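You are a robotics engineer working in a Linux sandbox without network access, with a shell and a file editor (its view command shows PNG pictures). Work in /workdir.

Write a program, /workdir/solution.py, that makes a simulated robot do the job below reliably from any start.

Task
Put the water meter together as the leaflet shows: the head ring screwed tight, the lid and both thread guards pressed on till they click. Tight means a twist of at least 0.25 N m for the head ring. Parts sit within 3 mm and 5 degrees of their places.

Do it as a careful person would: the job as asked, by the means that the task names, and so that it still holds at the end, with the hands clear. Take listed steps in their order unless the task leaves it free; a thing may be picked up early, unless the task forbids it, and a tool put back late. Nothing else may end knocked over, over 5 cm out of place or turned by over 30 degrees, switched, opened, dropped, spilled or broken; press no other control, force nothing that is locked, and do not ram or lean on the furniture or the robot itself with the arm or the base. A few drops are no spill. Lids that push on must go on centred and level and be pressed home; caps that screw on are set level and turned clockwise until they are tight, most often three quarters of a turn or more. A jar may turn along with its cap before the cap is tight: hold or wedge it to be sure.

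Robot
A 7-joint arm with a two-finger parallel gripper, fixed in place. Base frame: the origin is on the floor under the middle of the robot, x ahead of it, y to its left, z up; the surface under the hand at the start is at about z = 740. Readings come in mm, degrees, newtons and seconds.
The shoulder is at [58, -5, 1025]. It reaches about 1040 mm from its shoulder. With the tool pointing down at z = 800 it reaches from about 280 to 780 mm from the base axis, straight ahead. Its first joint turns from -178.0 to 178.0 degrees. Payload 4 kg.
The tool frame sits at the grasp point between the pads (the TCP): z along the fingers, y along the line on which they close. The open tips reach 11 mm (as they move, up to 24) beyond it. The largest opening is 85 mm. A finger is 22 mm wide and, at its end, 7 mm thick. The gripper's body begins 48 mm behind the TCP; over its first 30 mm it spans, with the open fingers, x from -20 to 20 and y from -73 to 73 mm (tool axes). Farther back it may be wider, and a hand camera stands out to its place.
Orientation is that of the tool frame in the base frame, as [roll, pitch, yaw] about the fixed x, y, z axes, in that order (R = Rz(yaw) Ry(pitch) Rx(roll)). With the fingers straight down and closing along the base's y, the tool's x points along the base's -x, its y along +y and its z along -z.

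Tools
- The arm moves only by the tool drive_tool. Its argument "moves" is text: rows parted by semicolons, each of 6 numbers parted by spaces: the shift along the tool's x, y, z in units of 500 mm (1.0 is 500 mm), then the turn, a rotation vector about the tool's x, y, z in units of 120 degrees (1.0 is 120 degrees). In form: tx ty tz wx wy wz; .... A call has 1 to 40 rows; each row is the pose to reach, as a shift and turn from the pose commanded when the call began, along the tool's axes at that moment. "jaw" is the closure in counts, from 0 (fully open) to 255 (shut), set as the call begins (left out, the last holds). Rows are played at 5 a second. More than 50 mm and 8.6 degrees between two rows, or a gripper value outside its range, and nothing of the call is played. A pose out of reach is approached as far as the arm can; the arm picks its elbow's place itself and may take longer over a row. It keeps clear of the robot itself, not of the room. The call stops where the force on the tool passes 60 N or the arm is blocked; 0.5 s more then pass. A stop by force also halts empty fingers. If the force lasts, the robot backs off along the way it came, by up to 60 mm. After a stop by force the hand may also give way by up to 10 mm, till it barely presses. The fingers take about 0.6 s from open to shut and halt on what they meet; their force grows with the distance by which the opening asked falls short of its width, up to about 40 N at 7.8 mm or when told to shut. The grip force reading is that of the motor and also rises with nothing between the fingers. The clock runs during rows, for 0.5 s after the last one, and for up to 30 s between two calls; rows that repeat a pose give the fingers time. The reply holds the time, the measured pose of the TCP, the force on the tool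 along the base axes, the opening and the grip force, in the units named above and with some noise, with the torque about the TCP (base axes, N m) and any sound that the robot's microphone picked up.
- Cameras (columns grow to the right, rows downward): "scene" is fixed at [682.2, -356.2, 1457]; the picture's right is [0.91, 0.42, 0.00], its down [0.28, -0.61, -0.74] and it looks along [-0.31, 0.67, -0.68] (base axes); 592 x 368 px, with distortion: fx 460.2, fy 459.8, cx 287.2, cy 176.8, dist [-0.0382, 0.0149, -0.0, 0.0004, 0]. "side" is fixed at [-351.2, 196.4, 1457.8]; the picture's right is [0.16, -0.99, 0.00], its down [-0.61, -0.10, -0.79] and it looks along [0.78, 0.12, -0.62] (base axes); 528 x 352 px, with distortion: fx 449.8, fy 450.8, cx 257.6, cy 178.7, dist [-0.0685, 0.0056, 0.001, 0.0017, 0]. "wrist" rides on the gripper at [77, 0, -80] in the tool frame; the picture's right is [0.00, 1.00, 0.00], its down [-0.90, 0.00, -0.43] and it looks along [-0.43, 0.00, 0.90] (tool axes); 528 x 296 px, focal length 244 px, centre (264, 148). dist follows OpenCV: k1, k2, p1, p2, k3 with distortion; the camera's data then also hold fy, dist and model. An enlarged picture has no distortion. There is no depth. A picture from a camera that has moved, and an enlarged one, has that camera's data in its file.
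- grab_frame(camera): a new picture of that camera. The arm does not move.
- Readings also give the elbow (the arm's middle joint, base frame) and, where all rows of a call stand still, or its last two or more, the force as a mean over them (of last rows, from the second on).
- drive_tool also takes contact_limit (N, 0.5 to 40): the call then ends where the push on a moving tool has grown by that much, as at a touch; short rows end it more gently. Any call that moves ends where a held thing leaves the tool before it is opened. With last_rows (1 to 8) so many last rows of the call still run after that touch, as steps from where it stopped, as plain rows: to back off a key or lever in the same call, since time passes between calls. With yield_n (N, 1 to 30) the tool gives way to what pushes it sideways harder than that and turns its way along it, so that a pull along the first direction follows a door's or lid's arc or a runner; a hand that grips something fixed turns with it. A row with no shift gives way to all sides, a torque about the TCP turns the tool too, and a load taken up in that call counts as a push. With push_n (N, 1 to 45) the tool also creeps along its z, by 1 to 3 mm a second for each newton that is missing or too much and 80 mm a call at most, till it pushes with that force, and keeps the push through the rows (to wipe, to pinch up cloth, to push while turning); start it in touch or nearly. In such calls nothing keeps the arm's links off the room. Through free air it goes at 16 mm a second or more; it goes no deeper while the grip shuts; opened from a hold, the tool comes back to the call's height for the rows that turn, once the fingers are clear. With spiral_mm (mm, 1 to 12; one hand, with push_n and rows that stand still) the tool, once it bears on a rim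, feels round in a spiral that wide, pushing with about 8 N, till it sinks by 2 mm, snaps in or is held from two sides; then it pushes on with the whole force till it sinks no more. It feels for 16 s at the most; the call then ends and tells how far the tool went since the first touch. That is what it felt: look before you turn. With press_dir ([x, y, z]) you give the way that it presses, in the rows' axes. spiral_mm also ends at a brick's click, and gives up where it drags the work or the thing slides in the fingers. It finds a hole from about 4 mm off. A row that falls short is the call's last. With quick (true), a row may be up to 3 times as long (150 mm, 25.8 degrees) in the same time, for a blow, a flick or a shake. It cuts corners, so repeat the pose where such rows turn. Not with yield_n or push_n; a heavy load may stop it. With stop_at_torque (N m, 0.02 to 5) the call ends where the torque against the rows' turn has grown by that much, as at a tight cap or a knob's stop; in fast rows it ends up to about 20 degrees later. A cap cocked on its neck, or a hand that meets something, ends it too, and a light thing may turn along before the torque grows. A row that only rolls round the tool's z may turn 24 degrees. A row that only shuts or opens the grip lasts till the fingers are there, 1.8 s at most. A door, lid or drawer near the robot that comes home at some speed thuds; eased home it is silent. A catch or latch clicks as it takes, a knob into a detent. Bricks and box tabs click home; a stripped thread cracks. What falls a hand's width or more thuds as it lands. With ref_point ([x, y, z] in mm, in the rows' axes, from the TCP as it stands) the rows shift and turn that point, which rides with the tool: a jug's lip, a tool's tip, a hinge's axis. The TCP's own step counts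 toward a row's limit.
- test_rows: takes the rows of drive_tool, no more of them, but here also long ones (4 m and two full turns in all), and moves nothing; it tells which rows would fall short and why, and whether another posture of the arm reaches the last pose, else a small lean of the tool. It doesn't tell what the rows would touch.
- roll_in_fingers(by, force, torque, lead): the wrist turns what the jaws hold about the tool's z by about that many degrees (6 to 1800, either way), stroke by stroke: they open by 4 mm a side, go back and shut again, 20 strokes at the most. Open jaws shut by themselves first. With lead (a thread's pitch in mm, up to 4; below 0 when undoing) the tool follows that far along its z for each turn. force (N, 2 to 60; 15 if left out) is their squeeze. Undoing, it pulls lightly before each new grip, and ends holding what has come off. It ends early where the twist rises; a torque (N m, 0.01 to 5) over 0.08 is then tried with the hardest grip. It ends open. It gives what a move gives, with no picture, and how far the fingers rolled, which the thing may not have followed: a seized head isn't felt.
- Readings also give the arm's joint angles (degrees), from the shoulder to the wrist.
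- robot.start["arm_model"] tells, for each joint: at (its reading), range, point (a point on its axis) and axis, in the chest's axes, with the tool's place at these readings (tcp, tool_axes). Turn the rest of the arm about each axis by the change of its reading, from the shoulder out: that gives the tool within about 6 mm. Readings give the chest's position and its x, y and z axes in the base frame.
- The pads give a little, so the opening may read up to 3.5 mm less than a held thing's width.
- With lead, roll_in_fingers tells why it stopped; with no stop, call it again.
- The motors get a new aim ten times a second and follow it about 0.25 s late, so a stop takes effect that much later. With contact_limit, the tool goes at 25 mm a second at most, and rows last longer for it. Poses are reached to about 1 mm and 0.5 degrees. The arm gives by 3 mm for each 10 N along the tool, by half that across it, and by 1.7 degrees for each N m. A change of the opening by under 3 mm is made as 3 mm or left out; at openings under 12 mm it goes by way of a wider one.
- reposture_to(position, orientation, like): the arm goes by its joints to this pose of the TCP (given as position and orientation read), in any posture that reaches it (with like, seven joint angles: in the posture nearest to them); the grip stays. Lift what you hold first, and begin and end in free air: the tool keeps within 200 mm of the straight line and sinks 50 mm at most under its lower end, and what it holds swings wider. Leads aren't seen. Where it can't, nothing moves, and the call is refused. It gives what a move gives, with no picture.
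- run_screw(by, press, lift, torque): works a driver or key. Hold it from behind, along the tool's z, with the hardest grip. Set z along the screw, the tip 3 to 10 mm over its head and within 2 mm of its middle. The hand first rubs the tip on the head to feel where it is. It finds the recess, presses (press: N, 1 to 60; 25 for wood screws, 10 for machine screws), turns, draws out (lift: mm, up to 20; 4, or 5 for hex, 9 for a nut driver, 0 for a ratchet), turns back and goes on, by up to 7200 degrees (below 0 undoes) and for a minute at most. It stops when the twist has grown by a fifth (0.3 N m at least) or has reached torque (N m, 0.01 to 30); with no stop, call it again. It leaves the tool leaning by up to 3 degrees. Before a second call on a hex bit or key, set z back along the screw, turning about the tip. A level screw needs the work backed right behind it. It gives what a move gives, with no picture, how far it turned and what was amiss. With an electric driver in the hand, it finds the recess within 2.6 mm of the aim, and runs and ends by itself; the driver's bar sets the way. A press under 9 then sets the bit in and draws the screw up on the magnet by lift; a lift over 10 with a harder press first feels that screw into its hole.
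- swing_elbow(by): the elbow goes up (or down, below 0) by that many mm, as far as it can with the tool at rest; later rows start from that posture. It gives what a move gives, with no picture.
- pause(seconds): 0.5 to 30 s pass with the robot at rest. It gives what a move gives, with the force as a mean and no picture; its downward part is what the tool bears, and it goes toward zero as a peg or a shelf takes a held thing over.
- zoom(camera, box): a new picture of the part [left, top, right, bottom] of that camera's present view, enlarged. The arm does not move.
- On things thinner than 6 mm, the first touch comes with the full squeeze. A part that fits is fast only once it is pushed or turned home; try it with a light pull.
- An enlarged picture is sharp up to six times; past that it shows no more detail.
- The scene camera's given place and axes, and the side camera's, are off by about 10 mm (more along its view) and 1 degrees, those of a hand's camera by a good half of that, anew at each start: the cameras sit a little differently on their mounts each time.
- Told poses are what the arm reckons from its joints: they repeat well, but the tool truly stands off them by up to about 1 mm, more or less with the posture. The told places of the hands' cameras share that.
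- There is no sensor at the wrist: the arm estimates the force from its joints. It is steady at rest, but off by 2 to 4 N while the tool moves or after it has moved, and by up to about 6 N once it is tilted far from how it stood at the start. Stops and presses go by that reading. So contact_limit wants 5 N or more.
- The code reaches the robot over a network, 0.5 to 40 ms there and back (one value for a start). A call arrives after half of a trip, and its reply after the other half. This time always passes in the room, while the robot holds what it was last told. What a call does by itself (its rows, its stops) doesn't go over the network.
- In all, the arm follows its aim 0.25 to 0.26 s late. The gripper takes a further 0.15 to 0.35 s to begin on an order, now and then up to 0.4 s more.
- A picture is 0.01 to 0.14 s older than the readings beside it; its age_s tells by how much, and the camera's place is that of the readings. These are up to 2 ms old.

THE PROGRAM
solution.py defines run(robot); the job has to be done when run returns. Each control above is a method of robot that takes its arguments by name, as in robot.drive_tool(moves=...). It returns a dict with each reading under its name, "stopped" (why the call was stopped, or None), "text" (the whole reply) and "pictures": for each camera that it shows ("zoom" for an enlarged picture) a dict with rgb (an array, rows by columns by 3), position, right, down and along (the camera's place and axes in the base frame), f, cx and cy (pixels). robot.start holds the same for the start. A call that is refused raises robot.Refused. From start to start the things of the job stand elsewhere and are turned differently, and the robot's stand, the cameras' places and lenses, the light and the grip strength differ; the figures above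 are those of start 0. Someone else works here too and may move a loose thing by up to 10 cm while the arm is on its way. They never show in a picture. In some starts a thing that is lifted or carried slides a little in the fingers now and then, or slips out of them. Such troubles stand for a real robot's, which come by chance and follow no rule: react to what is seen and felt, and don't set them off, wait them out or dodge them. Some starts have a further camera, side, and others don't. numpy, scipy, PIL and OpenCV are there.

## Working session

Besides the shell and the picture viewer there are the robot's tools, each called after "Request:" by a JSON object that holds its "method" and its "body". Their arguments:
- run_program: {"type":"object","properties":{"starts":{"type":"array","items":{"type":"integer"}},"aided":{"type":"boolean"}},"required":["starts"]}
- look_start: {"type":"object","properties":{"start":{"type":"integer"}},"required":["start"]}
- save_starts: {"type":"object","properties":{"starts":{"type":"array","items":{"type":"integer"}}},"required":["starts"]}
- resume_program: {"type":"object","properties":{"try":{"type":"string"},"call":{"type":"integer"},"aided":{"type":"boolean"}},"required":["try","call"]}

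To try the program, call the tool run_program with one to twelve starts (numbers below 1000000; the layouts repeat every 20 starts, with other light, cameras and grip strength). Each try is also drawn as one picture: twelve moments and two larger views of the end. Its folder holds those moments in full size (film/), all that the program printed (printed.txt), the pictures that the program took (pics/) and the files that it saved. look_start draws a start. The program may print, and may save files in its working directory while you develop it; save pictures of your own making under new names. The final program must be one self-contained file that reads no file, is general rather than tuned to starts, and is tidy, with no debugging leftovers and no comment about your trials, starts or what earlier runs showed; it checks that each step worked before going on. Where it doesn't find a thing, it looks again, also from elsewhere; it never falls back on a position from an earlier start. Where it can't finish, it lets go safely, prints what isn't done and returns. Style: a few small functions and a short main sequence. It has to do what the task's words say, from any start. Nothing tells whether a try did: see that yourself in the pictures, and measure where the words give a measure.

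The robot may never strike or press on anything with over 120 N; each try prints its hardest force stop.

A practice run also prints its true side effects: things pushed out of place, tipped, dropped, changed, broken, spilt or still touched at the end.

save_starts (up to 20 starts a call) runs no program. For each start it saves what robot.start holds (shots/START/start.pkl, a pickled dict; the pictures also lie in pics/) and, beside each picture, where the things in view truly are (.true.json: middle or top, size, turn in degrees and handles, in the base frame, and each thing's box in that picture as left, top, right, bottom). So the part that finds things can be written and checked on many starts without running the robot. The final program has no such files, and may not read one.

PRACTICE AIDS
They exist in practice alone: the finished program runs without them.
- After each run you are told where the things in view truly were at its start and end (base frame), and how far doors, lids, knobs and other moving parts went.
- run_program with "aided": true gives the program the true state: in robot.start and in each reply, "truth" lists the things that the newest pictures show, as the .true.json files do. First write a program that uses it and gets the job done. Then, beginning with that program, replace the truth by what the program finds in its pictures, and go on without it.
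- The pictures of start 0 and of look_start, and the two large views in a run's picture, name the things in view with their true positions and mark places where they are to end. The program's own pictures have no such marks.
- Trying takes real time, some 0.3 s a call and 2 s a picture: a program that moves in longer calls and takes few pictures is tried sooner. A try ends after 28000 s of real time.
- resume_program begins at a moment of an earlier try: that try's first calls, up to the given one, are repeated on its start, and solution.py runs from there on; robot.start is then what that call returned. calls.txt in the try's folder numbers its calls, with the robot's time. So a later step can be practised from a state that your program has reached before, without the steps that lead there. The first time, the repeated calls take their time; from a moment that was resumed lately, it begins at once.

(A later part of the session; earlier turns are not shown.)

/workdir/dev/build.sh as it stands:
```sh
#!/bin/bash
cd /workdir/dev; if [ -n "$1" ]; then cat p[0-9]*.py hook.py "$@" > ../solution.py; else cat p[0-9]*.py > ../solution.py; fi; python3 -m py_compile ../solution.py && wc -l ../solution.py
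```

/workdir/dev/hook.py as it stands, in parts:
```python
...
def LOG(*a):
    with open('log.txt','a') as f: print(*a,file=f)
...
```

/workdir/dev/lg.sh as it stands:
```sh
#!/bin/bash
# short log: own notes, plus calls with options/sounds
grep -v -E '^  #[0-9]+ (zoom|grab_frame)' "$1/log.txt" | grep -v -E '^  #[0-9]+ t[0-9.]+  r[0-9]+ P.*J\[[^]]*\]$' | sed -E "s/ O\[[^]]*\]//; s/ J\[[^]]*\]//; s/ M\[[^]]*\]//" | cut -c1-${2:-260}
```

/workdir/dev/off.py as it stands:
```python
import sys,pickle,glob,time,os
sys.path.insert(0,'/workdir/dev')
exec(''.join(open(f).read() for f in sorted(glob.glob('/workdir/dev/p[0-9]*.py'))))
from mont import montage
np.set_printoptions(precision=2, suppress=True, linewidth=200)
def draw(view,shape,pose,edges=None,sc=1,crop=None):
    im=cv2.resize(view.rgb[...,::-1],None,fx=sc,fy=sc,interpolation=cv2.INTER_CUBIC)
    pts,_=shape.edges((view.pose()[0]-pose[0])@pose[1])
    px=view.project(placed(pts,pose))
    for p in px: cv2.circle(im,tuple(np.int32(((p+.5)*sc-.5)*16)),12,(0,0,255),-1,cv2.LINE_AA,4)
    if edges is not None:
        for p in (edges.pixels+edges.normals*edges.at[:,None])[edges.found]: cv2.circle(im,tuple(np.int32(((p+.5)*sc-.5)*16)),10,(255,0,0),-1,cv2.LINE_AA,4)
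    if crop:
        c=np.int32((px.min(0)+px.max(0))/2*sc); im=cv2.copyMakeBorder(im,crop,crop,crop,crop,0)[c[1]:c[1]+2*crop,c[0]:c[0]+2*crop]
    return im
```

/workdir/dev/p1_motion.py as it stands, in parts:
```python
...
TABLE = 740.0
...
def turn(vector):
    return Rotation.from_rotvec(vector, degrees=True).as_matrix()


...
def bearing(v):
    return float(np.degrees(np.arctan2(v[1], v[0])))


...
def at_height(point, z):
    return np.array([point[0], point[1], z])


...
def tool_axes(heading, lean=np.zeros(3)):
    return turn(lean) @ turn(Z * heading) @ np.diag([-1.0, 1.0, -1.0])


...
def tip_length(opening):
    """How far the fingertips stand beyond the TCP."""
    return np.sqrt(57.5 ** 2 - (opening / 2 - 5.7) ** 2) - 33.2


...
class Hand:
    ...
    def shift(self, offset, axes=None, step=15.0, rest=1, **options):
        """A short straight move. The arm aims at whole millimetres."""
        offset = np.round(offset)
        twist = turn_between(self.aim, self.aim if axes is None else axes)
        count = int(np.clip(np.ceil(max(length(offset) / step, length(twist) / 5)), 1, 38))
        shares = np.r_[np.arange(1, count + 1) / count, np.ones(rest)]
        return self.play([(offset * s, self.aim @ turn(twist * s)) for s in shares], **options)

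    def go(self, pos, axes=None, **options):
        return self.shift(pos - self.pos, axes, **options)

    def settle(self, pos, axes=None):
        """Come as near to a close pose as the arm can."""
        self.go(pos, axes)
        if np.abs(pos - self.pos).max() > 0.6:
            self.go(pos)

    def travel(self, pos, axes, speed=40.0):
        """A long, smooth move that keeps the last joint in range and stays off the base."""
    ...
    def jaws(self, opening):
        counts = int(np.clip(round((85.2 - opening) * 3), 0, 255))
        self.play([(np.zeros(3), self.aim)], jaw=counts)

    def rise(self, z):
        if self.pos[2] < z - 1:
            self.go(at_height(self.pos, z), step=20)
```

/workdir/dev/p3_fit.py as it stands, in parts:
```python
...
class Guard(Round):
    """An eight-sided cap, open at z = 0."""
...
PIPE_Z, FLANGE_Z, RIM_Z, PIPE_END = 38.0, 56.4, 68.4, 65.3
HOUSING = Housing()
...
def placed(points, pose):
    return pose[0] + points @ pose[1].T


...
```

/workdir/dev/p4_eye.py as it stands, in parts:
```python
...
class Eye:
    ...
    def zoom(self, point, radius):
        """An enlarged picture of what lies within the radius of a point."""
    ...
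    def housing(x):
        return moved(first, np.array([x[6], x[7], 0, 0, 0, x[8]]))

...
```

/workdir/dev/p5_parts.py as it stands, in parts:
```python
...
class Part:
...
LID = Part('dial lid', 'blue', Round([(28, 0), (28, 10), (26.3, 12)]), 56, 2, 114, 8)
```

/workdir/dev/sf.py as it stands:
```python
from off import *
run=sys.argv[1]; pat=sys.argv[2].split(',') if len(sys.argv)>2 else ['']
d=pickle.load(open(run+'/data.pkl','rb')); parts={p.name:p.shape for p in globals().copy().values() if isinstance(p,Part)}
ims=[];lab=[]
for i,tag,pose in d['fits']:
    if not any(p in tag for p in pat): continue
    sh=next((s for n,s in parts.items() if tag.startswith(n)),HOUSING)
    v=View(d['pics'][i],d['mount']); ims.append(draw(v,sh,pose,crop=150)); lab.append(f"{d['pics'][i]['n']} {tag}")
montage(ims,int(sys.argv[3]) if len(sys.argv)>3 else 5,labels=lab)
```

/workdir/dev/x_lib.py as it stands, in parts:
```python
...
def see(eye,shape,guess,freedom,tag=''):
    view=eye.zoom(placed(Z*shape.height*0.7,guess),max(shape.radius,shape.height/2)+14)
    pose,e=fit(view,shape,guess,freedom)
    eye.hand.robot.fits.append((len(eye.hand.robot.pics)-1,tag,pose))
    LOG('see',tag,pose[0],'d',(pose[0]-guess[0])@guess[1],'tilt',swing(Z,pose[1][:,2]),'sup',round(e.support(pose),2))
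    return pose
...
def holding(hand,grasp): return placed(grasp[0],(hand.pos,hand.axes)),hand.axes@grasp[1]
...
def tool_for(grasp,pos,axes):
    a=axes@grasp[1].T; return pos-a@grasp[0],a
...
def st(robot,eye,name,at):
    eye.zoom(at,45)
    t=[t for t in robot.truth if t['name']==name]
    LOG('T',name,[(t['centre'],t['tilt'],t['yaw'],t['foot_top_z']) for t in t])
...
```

View /workdir/tmp/a.png

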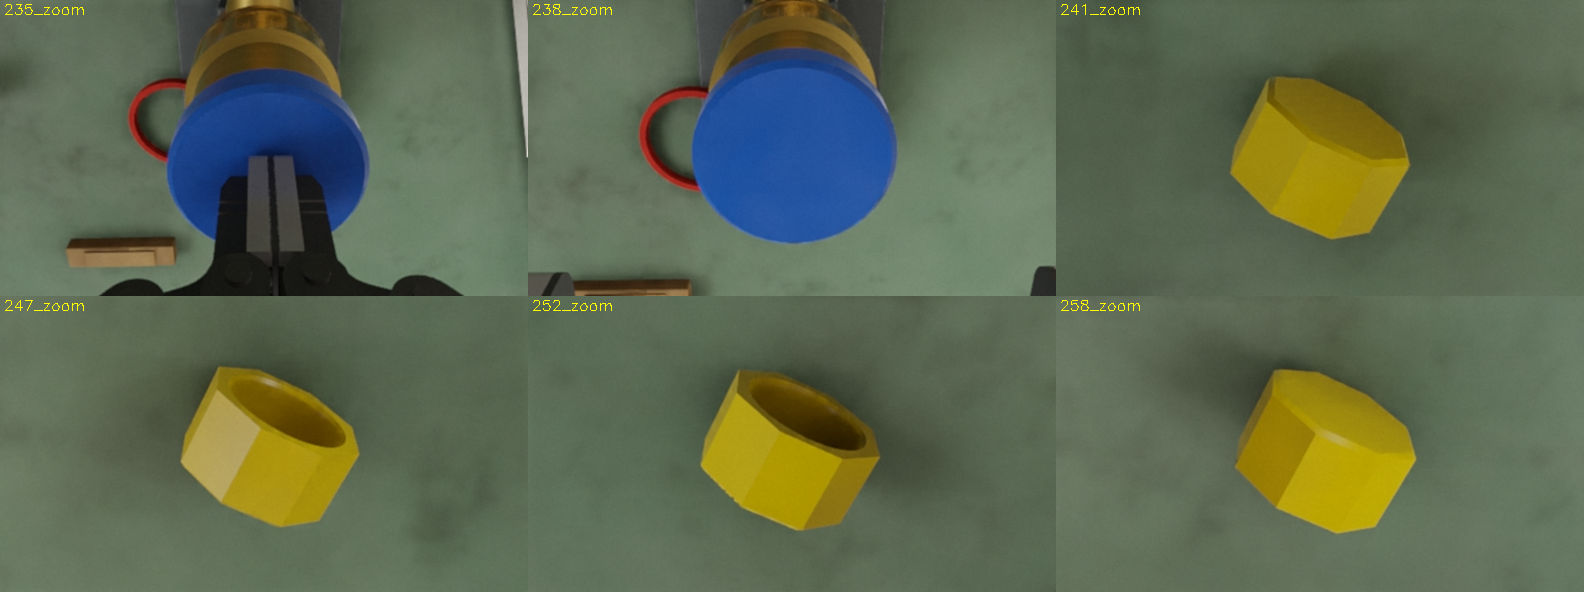

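```bash
cd /workdir/dev; cat >> p5_parts.py <<'E'
GUARD = Part('thread guard', 'yellow', Guard(), 33, 5, 0, 14, squeeze=9)
LYING = turn(90 * Y)  # a guard's axes in the tool's, with its open end away from the camera
E
cat > x_2.py <<'E'
def gpose(c,h):
    A=tool_axes(h)@LYING; return at_height(c,TABLE+16.5)-9.5*A[:,2],A
def exp(robot,hand,eye,housing):
    top=TABLE+130; H=housing[1]; seat=at_height(housing[0],TABLE+LID.seat)
    for k in range(8):
        hand.shift(-Z*3,step=1); LOG('press',hand.pos,hand.force)
        if hand.force[2]>48 or 'click' in hand.reply['text']: break
    LOG(hand.reply.keys())
    st(robot,eye,'dial lid',seat)
    hand.shift(Z*70); hand.jaws(47)
    see(eye,LID.shape,(seat,H),[2,2,6,3,3,0],'dial lid set')
    for g,h,way in (((294,429),-127+90-22.5,1),((357,191),-102+270-22.5,-1)):
        c=np.array([*g,756.5]); hand.rise(top+60); hand.jaws(47)
        hand.travel(at_height(c,top+60),tool_axes(h)); hand.go(c+80*Z)
        p=see(eye,GUARD.shape,gpose(c,h),[1,4,4,15,0,0],'thread guard loose')
        h=bearing(-p[1][:,2]); c=placed(9.5*Z,p); LOG(c,h)
        pos=at_height(c,TABLE+5+tip_length(33))
        hand.go(pos+35*Z,tool_axes(h)); hand.go(pos,contact_limit=8)
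        p=gpose(c,h); grasp=((p[0]-hand.pos)@hand.axes*[1,0,1],LYING)
        hand.jaws(24); hand.rise(top+60)
        out=H[:,0]*way; A=tool_axes(bearing(-out))@LYING; end=housing[0]+PIPE_Z*Z+out*PIPE_END
        pos,axes=tool_for(grasp,end+out*6,A)
        hand.travel(at_height(pos,top+60),axes,speed=25); hand.go(pos+25*Z)
        q=see(eye,GUARD.shape,holding(hand,grasp),[3,1,3,1,6,1],'thread guard held'); grasp=(q[0]-hand.pos)@hand.axes,hand.axes.T@q[1]
        see(eye,HOUSING,housing,[1.5,1.5,1.5,0,0,0],'housing')
        hand.settle(*tool_for(grasp,end+out*4,A)); LOG('off',(holding(hand,grasp)[0]-end)@H)
        hand.shift(-out*20,contact_limit=6,step=3); LOG('depth',(holding(hand,grasp)[0]-end)@H)
        eye.zoom(end,40)
        for k in range(12):
            if hand.force@out>48 or 'click' in hand.reply['text']: break
            hand.shift(-out*2,step=1); LOG('press',(holding(hand,grasp)[0]-end)@H,hand.force@H)
        st(robot,eye,'thread guard',end)
        hand.jaws(47); hand.shift(Z*40+out*10)
        see(eye,GUARD.shape,(end-out*14,A),[2,2,6,3,3,10],'thread guard set')
    hand.rise(top+100)
E
./build.sh x_lib.py x_2.py
```

```text
728 ../solution.py
```

Request:
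{"method": "resume_program", "body": {"try": "018_start0", "call": 200, "aided": true}}

```text
start 0: the program ran to its end; ended at 460 s after 78 calls; force stops 0; side effects: none; picture: runs/019_start0/film.png
truly, at the start (base frame, mm): sieve basket middle [250.0, 366.0, 752.0], turned 73.0 degrees; measuring cup middle [326.0, 639.0, 755.0], turned -177.0 degrees; impeller middle [380.0, 243.0, 763.0], turned 166.0 degrees; bearing plate middle [356.0, 390.0, 747.0], turned 27.0 degrees; dial register middle [145.0, 442.0, 752.0], turned 141.0 degrees; seal ring middle [491.0, 159.0, 752.0], turned -45.0 degrees; head ring middle [405.0, 106.0, 771.0], turned 14.0 degrees; dial lid middle [544.0, 77.0, 746.0], turned 64.0 degrees; thread guard middle [294.0, 429.0, 756.0], turned -127.0 degrees; thread guard middle [357.0, 191.0, 756.0], turned -102.0 degrees; leaflet middle [653.0, 472.0, 873.0], turned -27.0 degrees
truly, at the end (base frame, mm): impeller middle [362.0, 307.0, 763.0], turned 166.0 degrees; dial register middle [452.0, 325.0, 847.0], turned 166.0 degrees; seal ring middle [456.0, 258.0, 747.0], turned -30.0 degrees; head ring middle [452.0, 325.0, 832.0], turned -168.0 degrees; dial lid middle [452.0, 325.0, 863.0], turned 64.0 degrees; thread guard middle [496.0, 282.0, 777.0], turned 45.0 degrees; thread guard middle [409.0, 369.0, 777.0], turned -152.0 degrees; leaflet middle [653.0, 472.0, 873.0], turned -27.0 degrees
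truly, parts that move: brown mailer right inner wall turns from 90 (shut) to 0 (open) degrees: 0 at the start, 0 to 0 on the way, 0 at the end; brown mailer right wall top turns from 90 (shut) to 0 (open) degrees: 0 at the start, 0 to 0 on the way, 0 at the end
```

```bash
cd /workdir; dev/lg.sh runs/019_start0 300; cd dev; python3 sf.py ../runs/019_start0
```

```text
press [452.8 324.1 892.1] [-6.6 -3.9 26.9]
press [452.8 324.1 892.1] [-7.8 -5.2 32.1]
press [452.8 324.1 892.1] [-9.  -6.4 37.4]
press [452.7 324.1 892. ] [-10.3  -7.6  42.6]
press [452.7 324.1 892. ] [-11.4  -9.   47.8]
press [452.7 324.1 892. ] [-12.5 -10.2  53.1]
dict_keys(['stopped', 'text', 'time_s', 'position', 'orientation', 'contact_force', 'moment', 'opening', 'grasp_force', 'joint angles', 'elbow', "joints allow a turn about the tool's z of", 'chest position', 'chest axes', 'truth', 'pictures'])
T dial lid [([453.0, 325.0, 863.0], 0, 64.0, [857.0, 869.0])]
  #10 t367.5 {'jaw': 115} r1 P[453.7, 323.9, 931.3] F[-0.3, 1.2, -4.0] op46.4 g0.2 mean force: [-0.27, 1.2, -3.97]
see dial lid set [451.66 325.17 858.6 ] d [-0.74  0.06  4.6 ] tilt [ 0.31  0.39 -0.  ] sup 0.85
  #12 t368.4 {'jaw': 115} r1 P[453.7, 323.9, 931.4] F[-0.3, 1.2, -4.0] op46.4 g0.1 mean force: [-0.27, 1.2, -3.97]
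see thread guard loose [298.9  419.03 755.86] d [-0.64 -0.83 -1.58] tilt [-80.52 -40.2    0.  ] sup 0.97
[294.66 427.53 755.86] -63.47276006685517
  #17 t376.6 {'contact_limit': 8} r4 P[294.4, 427.2, 768.1] F[0.9, 2.8, -3.6] op46.4 g0.2
  #18 t377.7 {'jaw': 184} r1 P[294.4, 427.2, 769.0] F[0.8, 3.0, -3.5] op32.8 g33.6 mean force: [0.84, 2.82, -3.55]
see thread guard held [500.74 274.58 800.25] d [-2.08  0.06 -1.07] tilt [64.55 63.31 -0.  ] sup 0.74
see housing [451.85 325.32 739.98] d [-0.71  0.3  -0.02] tilt [-0.  0.  0.] sup 0.59
off [ 4.49 -0.6  -0.24]
  #27 t394.5 {'contact_limit': 6} r8 P[502.7, 274.3, 790.6] F[1.0, 2.5, -4.6] op32.8 g33.8 stopped in row 6: the force on the tool changed by as much as was asked; the commanded pose now lies on the row's line, as far along as the tool got
depth [-4.28 -0.04 -1.14]
press [-4.33 -0.11 -1.16] [ 0.71  1.56 -5.3 ]
press [-4.28 -0.1  -1.2 ] [ 2.33  2.19 -5.7 ]
press [-4.37 -0.1  -1.23] [ 4.45  1.35 -5.6 ]
press [-4.49 -0.05 -1.25] [ 6.08  2.13 -6.1 ]
press [-4.47 -0.05 -1.27] [ 7.28  1.63 -6.  ]
press [-4.59 -0.02 -1.29] [ 8.84  2.63 -6.5 ]
press [-4.63  0.03 -1.3 ] [11.1  1.5 -6.4]
press [-14.44  -0.    -1.41] [ 2.12  1.28 -5.5 ]
press [-14.56   0.02  -1.43] [ 3.96  0.99 -5.4 ]
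press [-14.54   0.03  -1.44] [ 5.23  0.57 -5.3 ]
press [-14.58  -0.01  -1.46] [ 6.79  1.56 -5.8 ]
press [-14.58   0.    -1.46] [ 7.92  1.14 -5.7 ]
T thread guard [([496.0, 282.0, 777.0], 89, 106.0, [761.0, 794.0]), ([357.0, 191.0, 756.0], 90, -102.0, [740.0, 773.0])]
  #42 t410.2 {'jaw': 115} r1 P[495.7, 281.7, 790.3] F[0.6, 0.5, -2.1] op47.3 g0.1 mean force: [0.65, 0.23, -2.24]
see thread guard set [489.48 287.32 778.3 ] d [ 0.3  -0.1   1.47] tilt [64.2 64.4 -0. ] sup 0.88
  #46 t414.4 {'jaw': 115} r1 P[498.3, 278.9, 929.2] F[-0.3, 0.6, -1.6] op47.3 g0.1 mean force: [-0.26, 0.47, -1.63]
see thread guard loose [349.09 196.1  756.15] d [-0.35  0.28  0.09] tilt [55.89 70.55 -0.  ] sup 0.86
[356.53 190.2  756.15] 141.61346752640458
  #51 t422.4 {'contact_limit': 8} r4 P[357.0, 189.6, 767.7] F[1.1, 0.8, -2.9] op47.3 g0.0
  #52 t424.1 {'jaw': 184} r1 P[357.0, 189.6, 767.9] F[1.1, 0.7, -2.9] op32.8 g39.2 mean force: [1.09, 0.76, -2.86]
see thread guard held [401.51 374.32 802.44] d [-0.39 -0.08 -0.6 ] tilt [-64.07 -63.8    0.  ] sup 0.81
see housing [452.28 324.23 740.59] d [ 0.36 -0.16  0.59] tilt [-0. -0.  0.] sup 0.52
off [-4.1   0.49  0.39]
  #60 t440.4 {'contact_limit': 6} r8 P[401.1, 376.1, 789.1] F[1.2, 1.5, -2.6] op32.8 g39.5 stopped in row 6: the force on the tool changed by as much as was asked; the commanded pose now lies on the row's line, as far along as the tool got
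depth [ 3.53 -0.02 -0.59]
press [ 3.23 -0.19 -0.41] [-2.83  2.97 -5.  ]
press [ 3.33 -0.19 -0.44] [-5.24  2.82 -5.  ]
press [ 3.45 -0.17 -0.46] [-6.86  1.9  -4.6 ]
press [ 3.43 -0.15 -0.48] [-7.99  2.61 -4.9 ]
press [ 4.19 -0.24 -0.9 ] [-9.27  1.9  -5.5 ]
press [12.27  0.16 -1.05] [ 0.28 -0.28 -6.5 ]
press [12.58 -0.03 -1.09] [-1.06  0.78 -5.7 ]
press [14.51  0.3  -0.97] [-1.34 -0.64 -5.7 ]
press [14.51  0.18 -0.97] [-2.62  0.49 -6.4 ]
press [14.56  0.25 -1.09] [-5.37  0.28 -6.4 ]
press [14.61  0.34 -1.11] [-6.72 -0.5  -6.1 ]
press [14.61  0.34 -1.11] [-7.99 -0.22 -6.2 ]
T thread guard [([496.0, 282.0, 777.0], 90, 45.0, [758.0, 795.0]), ([409.0, 369.0, 777.0], 89, 137.0, [761.0, 794.0])]
  #75 t456.0 {'jaw': 115} r1 P[409.1, 368.6, 788.7] F[0.1, 0.5, -2.9] op46.8 g0.0 mean force: [-0.39, 0.63, -3.15]
see thread guard set [415.01 361.46 777.71] d [-0.29 -0.25  1.02] tilt [-64.85 -63.96   0.  ] sup 0.93
```

View /workdir/tmp/a.png

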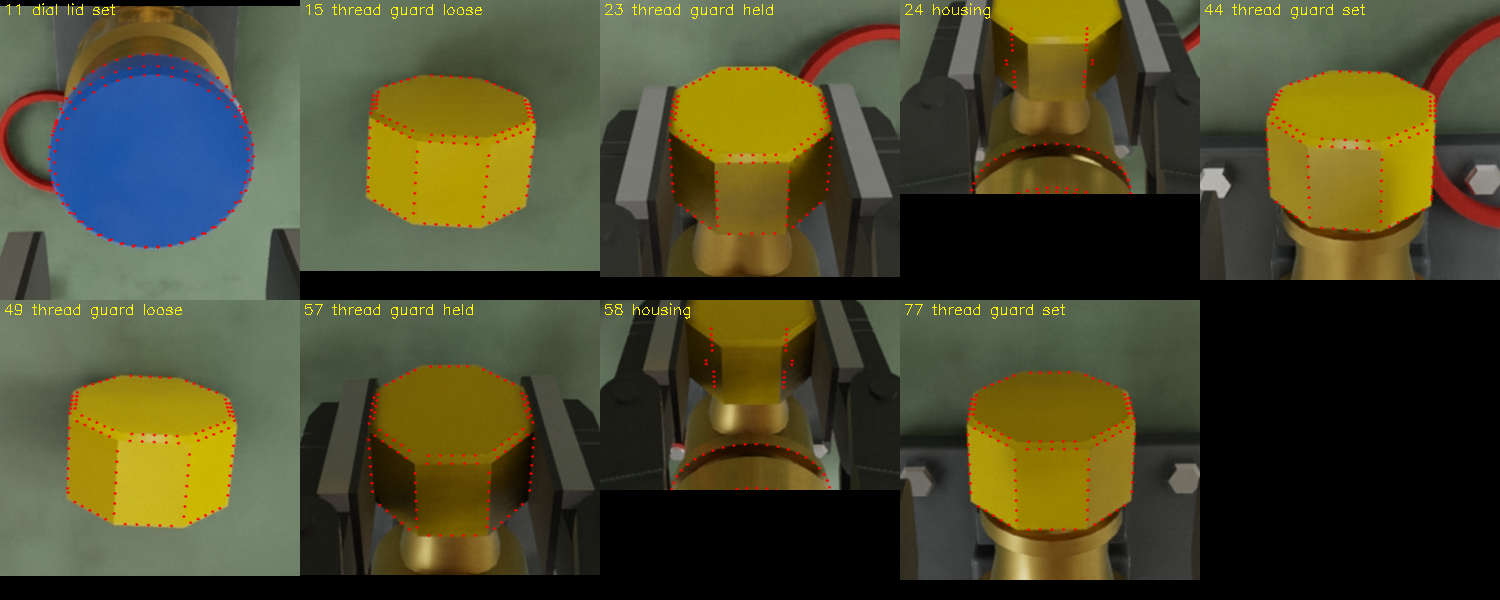

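```bash
cd /workdir; grep -il -E "click|sound|heard" runs/01*/log.txt runs/01*/calls.txt; grep -i -h -E "click|sound|heard" runs/01*/log.txt | cut -c1-300; grep -E "^  #(1|2|3|4|5|6|7|35|36|37|40) " runs/019_start0/log.txt | cut -c1-250
```

```text
  #1 grab_frame {'camera': 'wrist'}
  #2 t357.8  r4 P[452.8, 324.1, 892.1] O[179.6, 0.2, 135.0] F[-6.6, -3.9, 26.9] M[-0.3, 0.22, 0.11] op0.0 g29.7 J[22, 39, -29, 86, 20, 60, 79]
  #3 t359.1  r4 P[452.8, 324.1, 892.1] O[179.5, 0.2, 135.0] F[-7.8, -5.2, 32.1] M[-0.32, 0.26, 0.12] op0.0 g30.0 J[22, 39, -29, 86, 20, 60, 79]
  #4 t360.4  r4 P[452.8, 324.1, 892.1] O[179.4, 0.2, 135.1] F[-9.0, -6.4, 37.4] M[-0.33, 0.29, 0.13] op0.0 g30.4 J[22, 39, -29, 86, 21, 60, 79]
  #5 t361.7  r4 P[452.7, 324.1, 892.0] O[179.4, 0.2, 135.1] F[-10.3, -7.6, 42.6] M[-0.36, 0.32, 0.14] op0.0 g30.2 J[22, 39, -29, 87, 21, 60, 79]
  #6 t363.1  r4 P[452.7, 324.1, 892.0] O[179.3, 0.3, 135.1] F[-11.4, -9.0, 47.8] M[-0.38, 0.36, 0.14] op0.0 g29.6 J[22, 38, -29, 87, 21, 60, 79]
  #7 t364.4  r4 P[452.7, 324.1, 892.0] O[179.2, 0.3, 135.1] F[-12.5, -10.2, 53.1] M[-0.41, 0.4, 0.14] op0.0 g29.9 J[22, 38, -29, 87, 21, 59, 79]
  #35 t402.5  r3 P[502.3, 274.7, 790.6] O[179.5, -1.1, -44.8] F[8.9, -6.8, -6.4] M[-0.46, -0.22, 0.11] op32.8 g34.4 J[41, 46, 15, 90, -13, 46, -67]
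  #36 t403.6  r3 P[495.6, 281.5, 790.3] O[179.4, 0.0, -44.4] F[2.4, -0.6, -5.5] M[-0.04, -0.08, -0.02] op32.8 g33.7 J[41, 46, 14, 90, -13, 47, -66]
  #37 t404.8  r3 P[495.5, 281.6, 790.3] O[179.4, -0.1, -44.5] F[3.5, -2.1, -5.4] M[-0.06, -0.08, -0.04] op32.8 g34.4 J[41, 46, 14, 90, -13, 47, -67]
  #40 t408.2  r3 P[495.4, 281.6, 790.3] O[179.5, -0.3, -44.7] F[6.4, -4.8, -5.7] M[-0.07, -0.1, -0.01] op32.8 g33.0 J[42, 46, 14, 90, -13, 46, -67]
```

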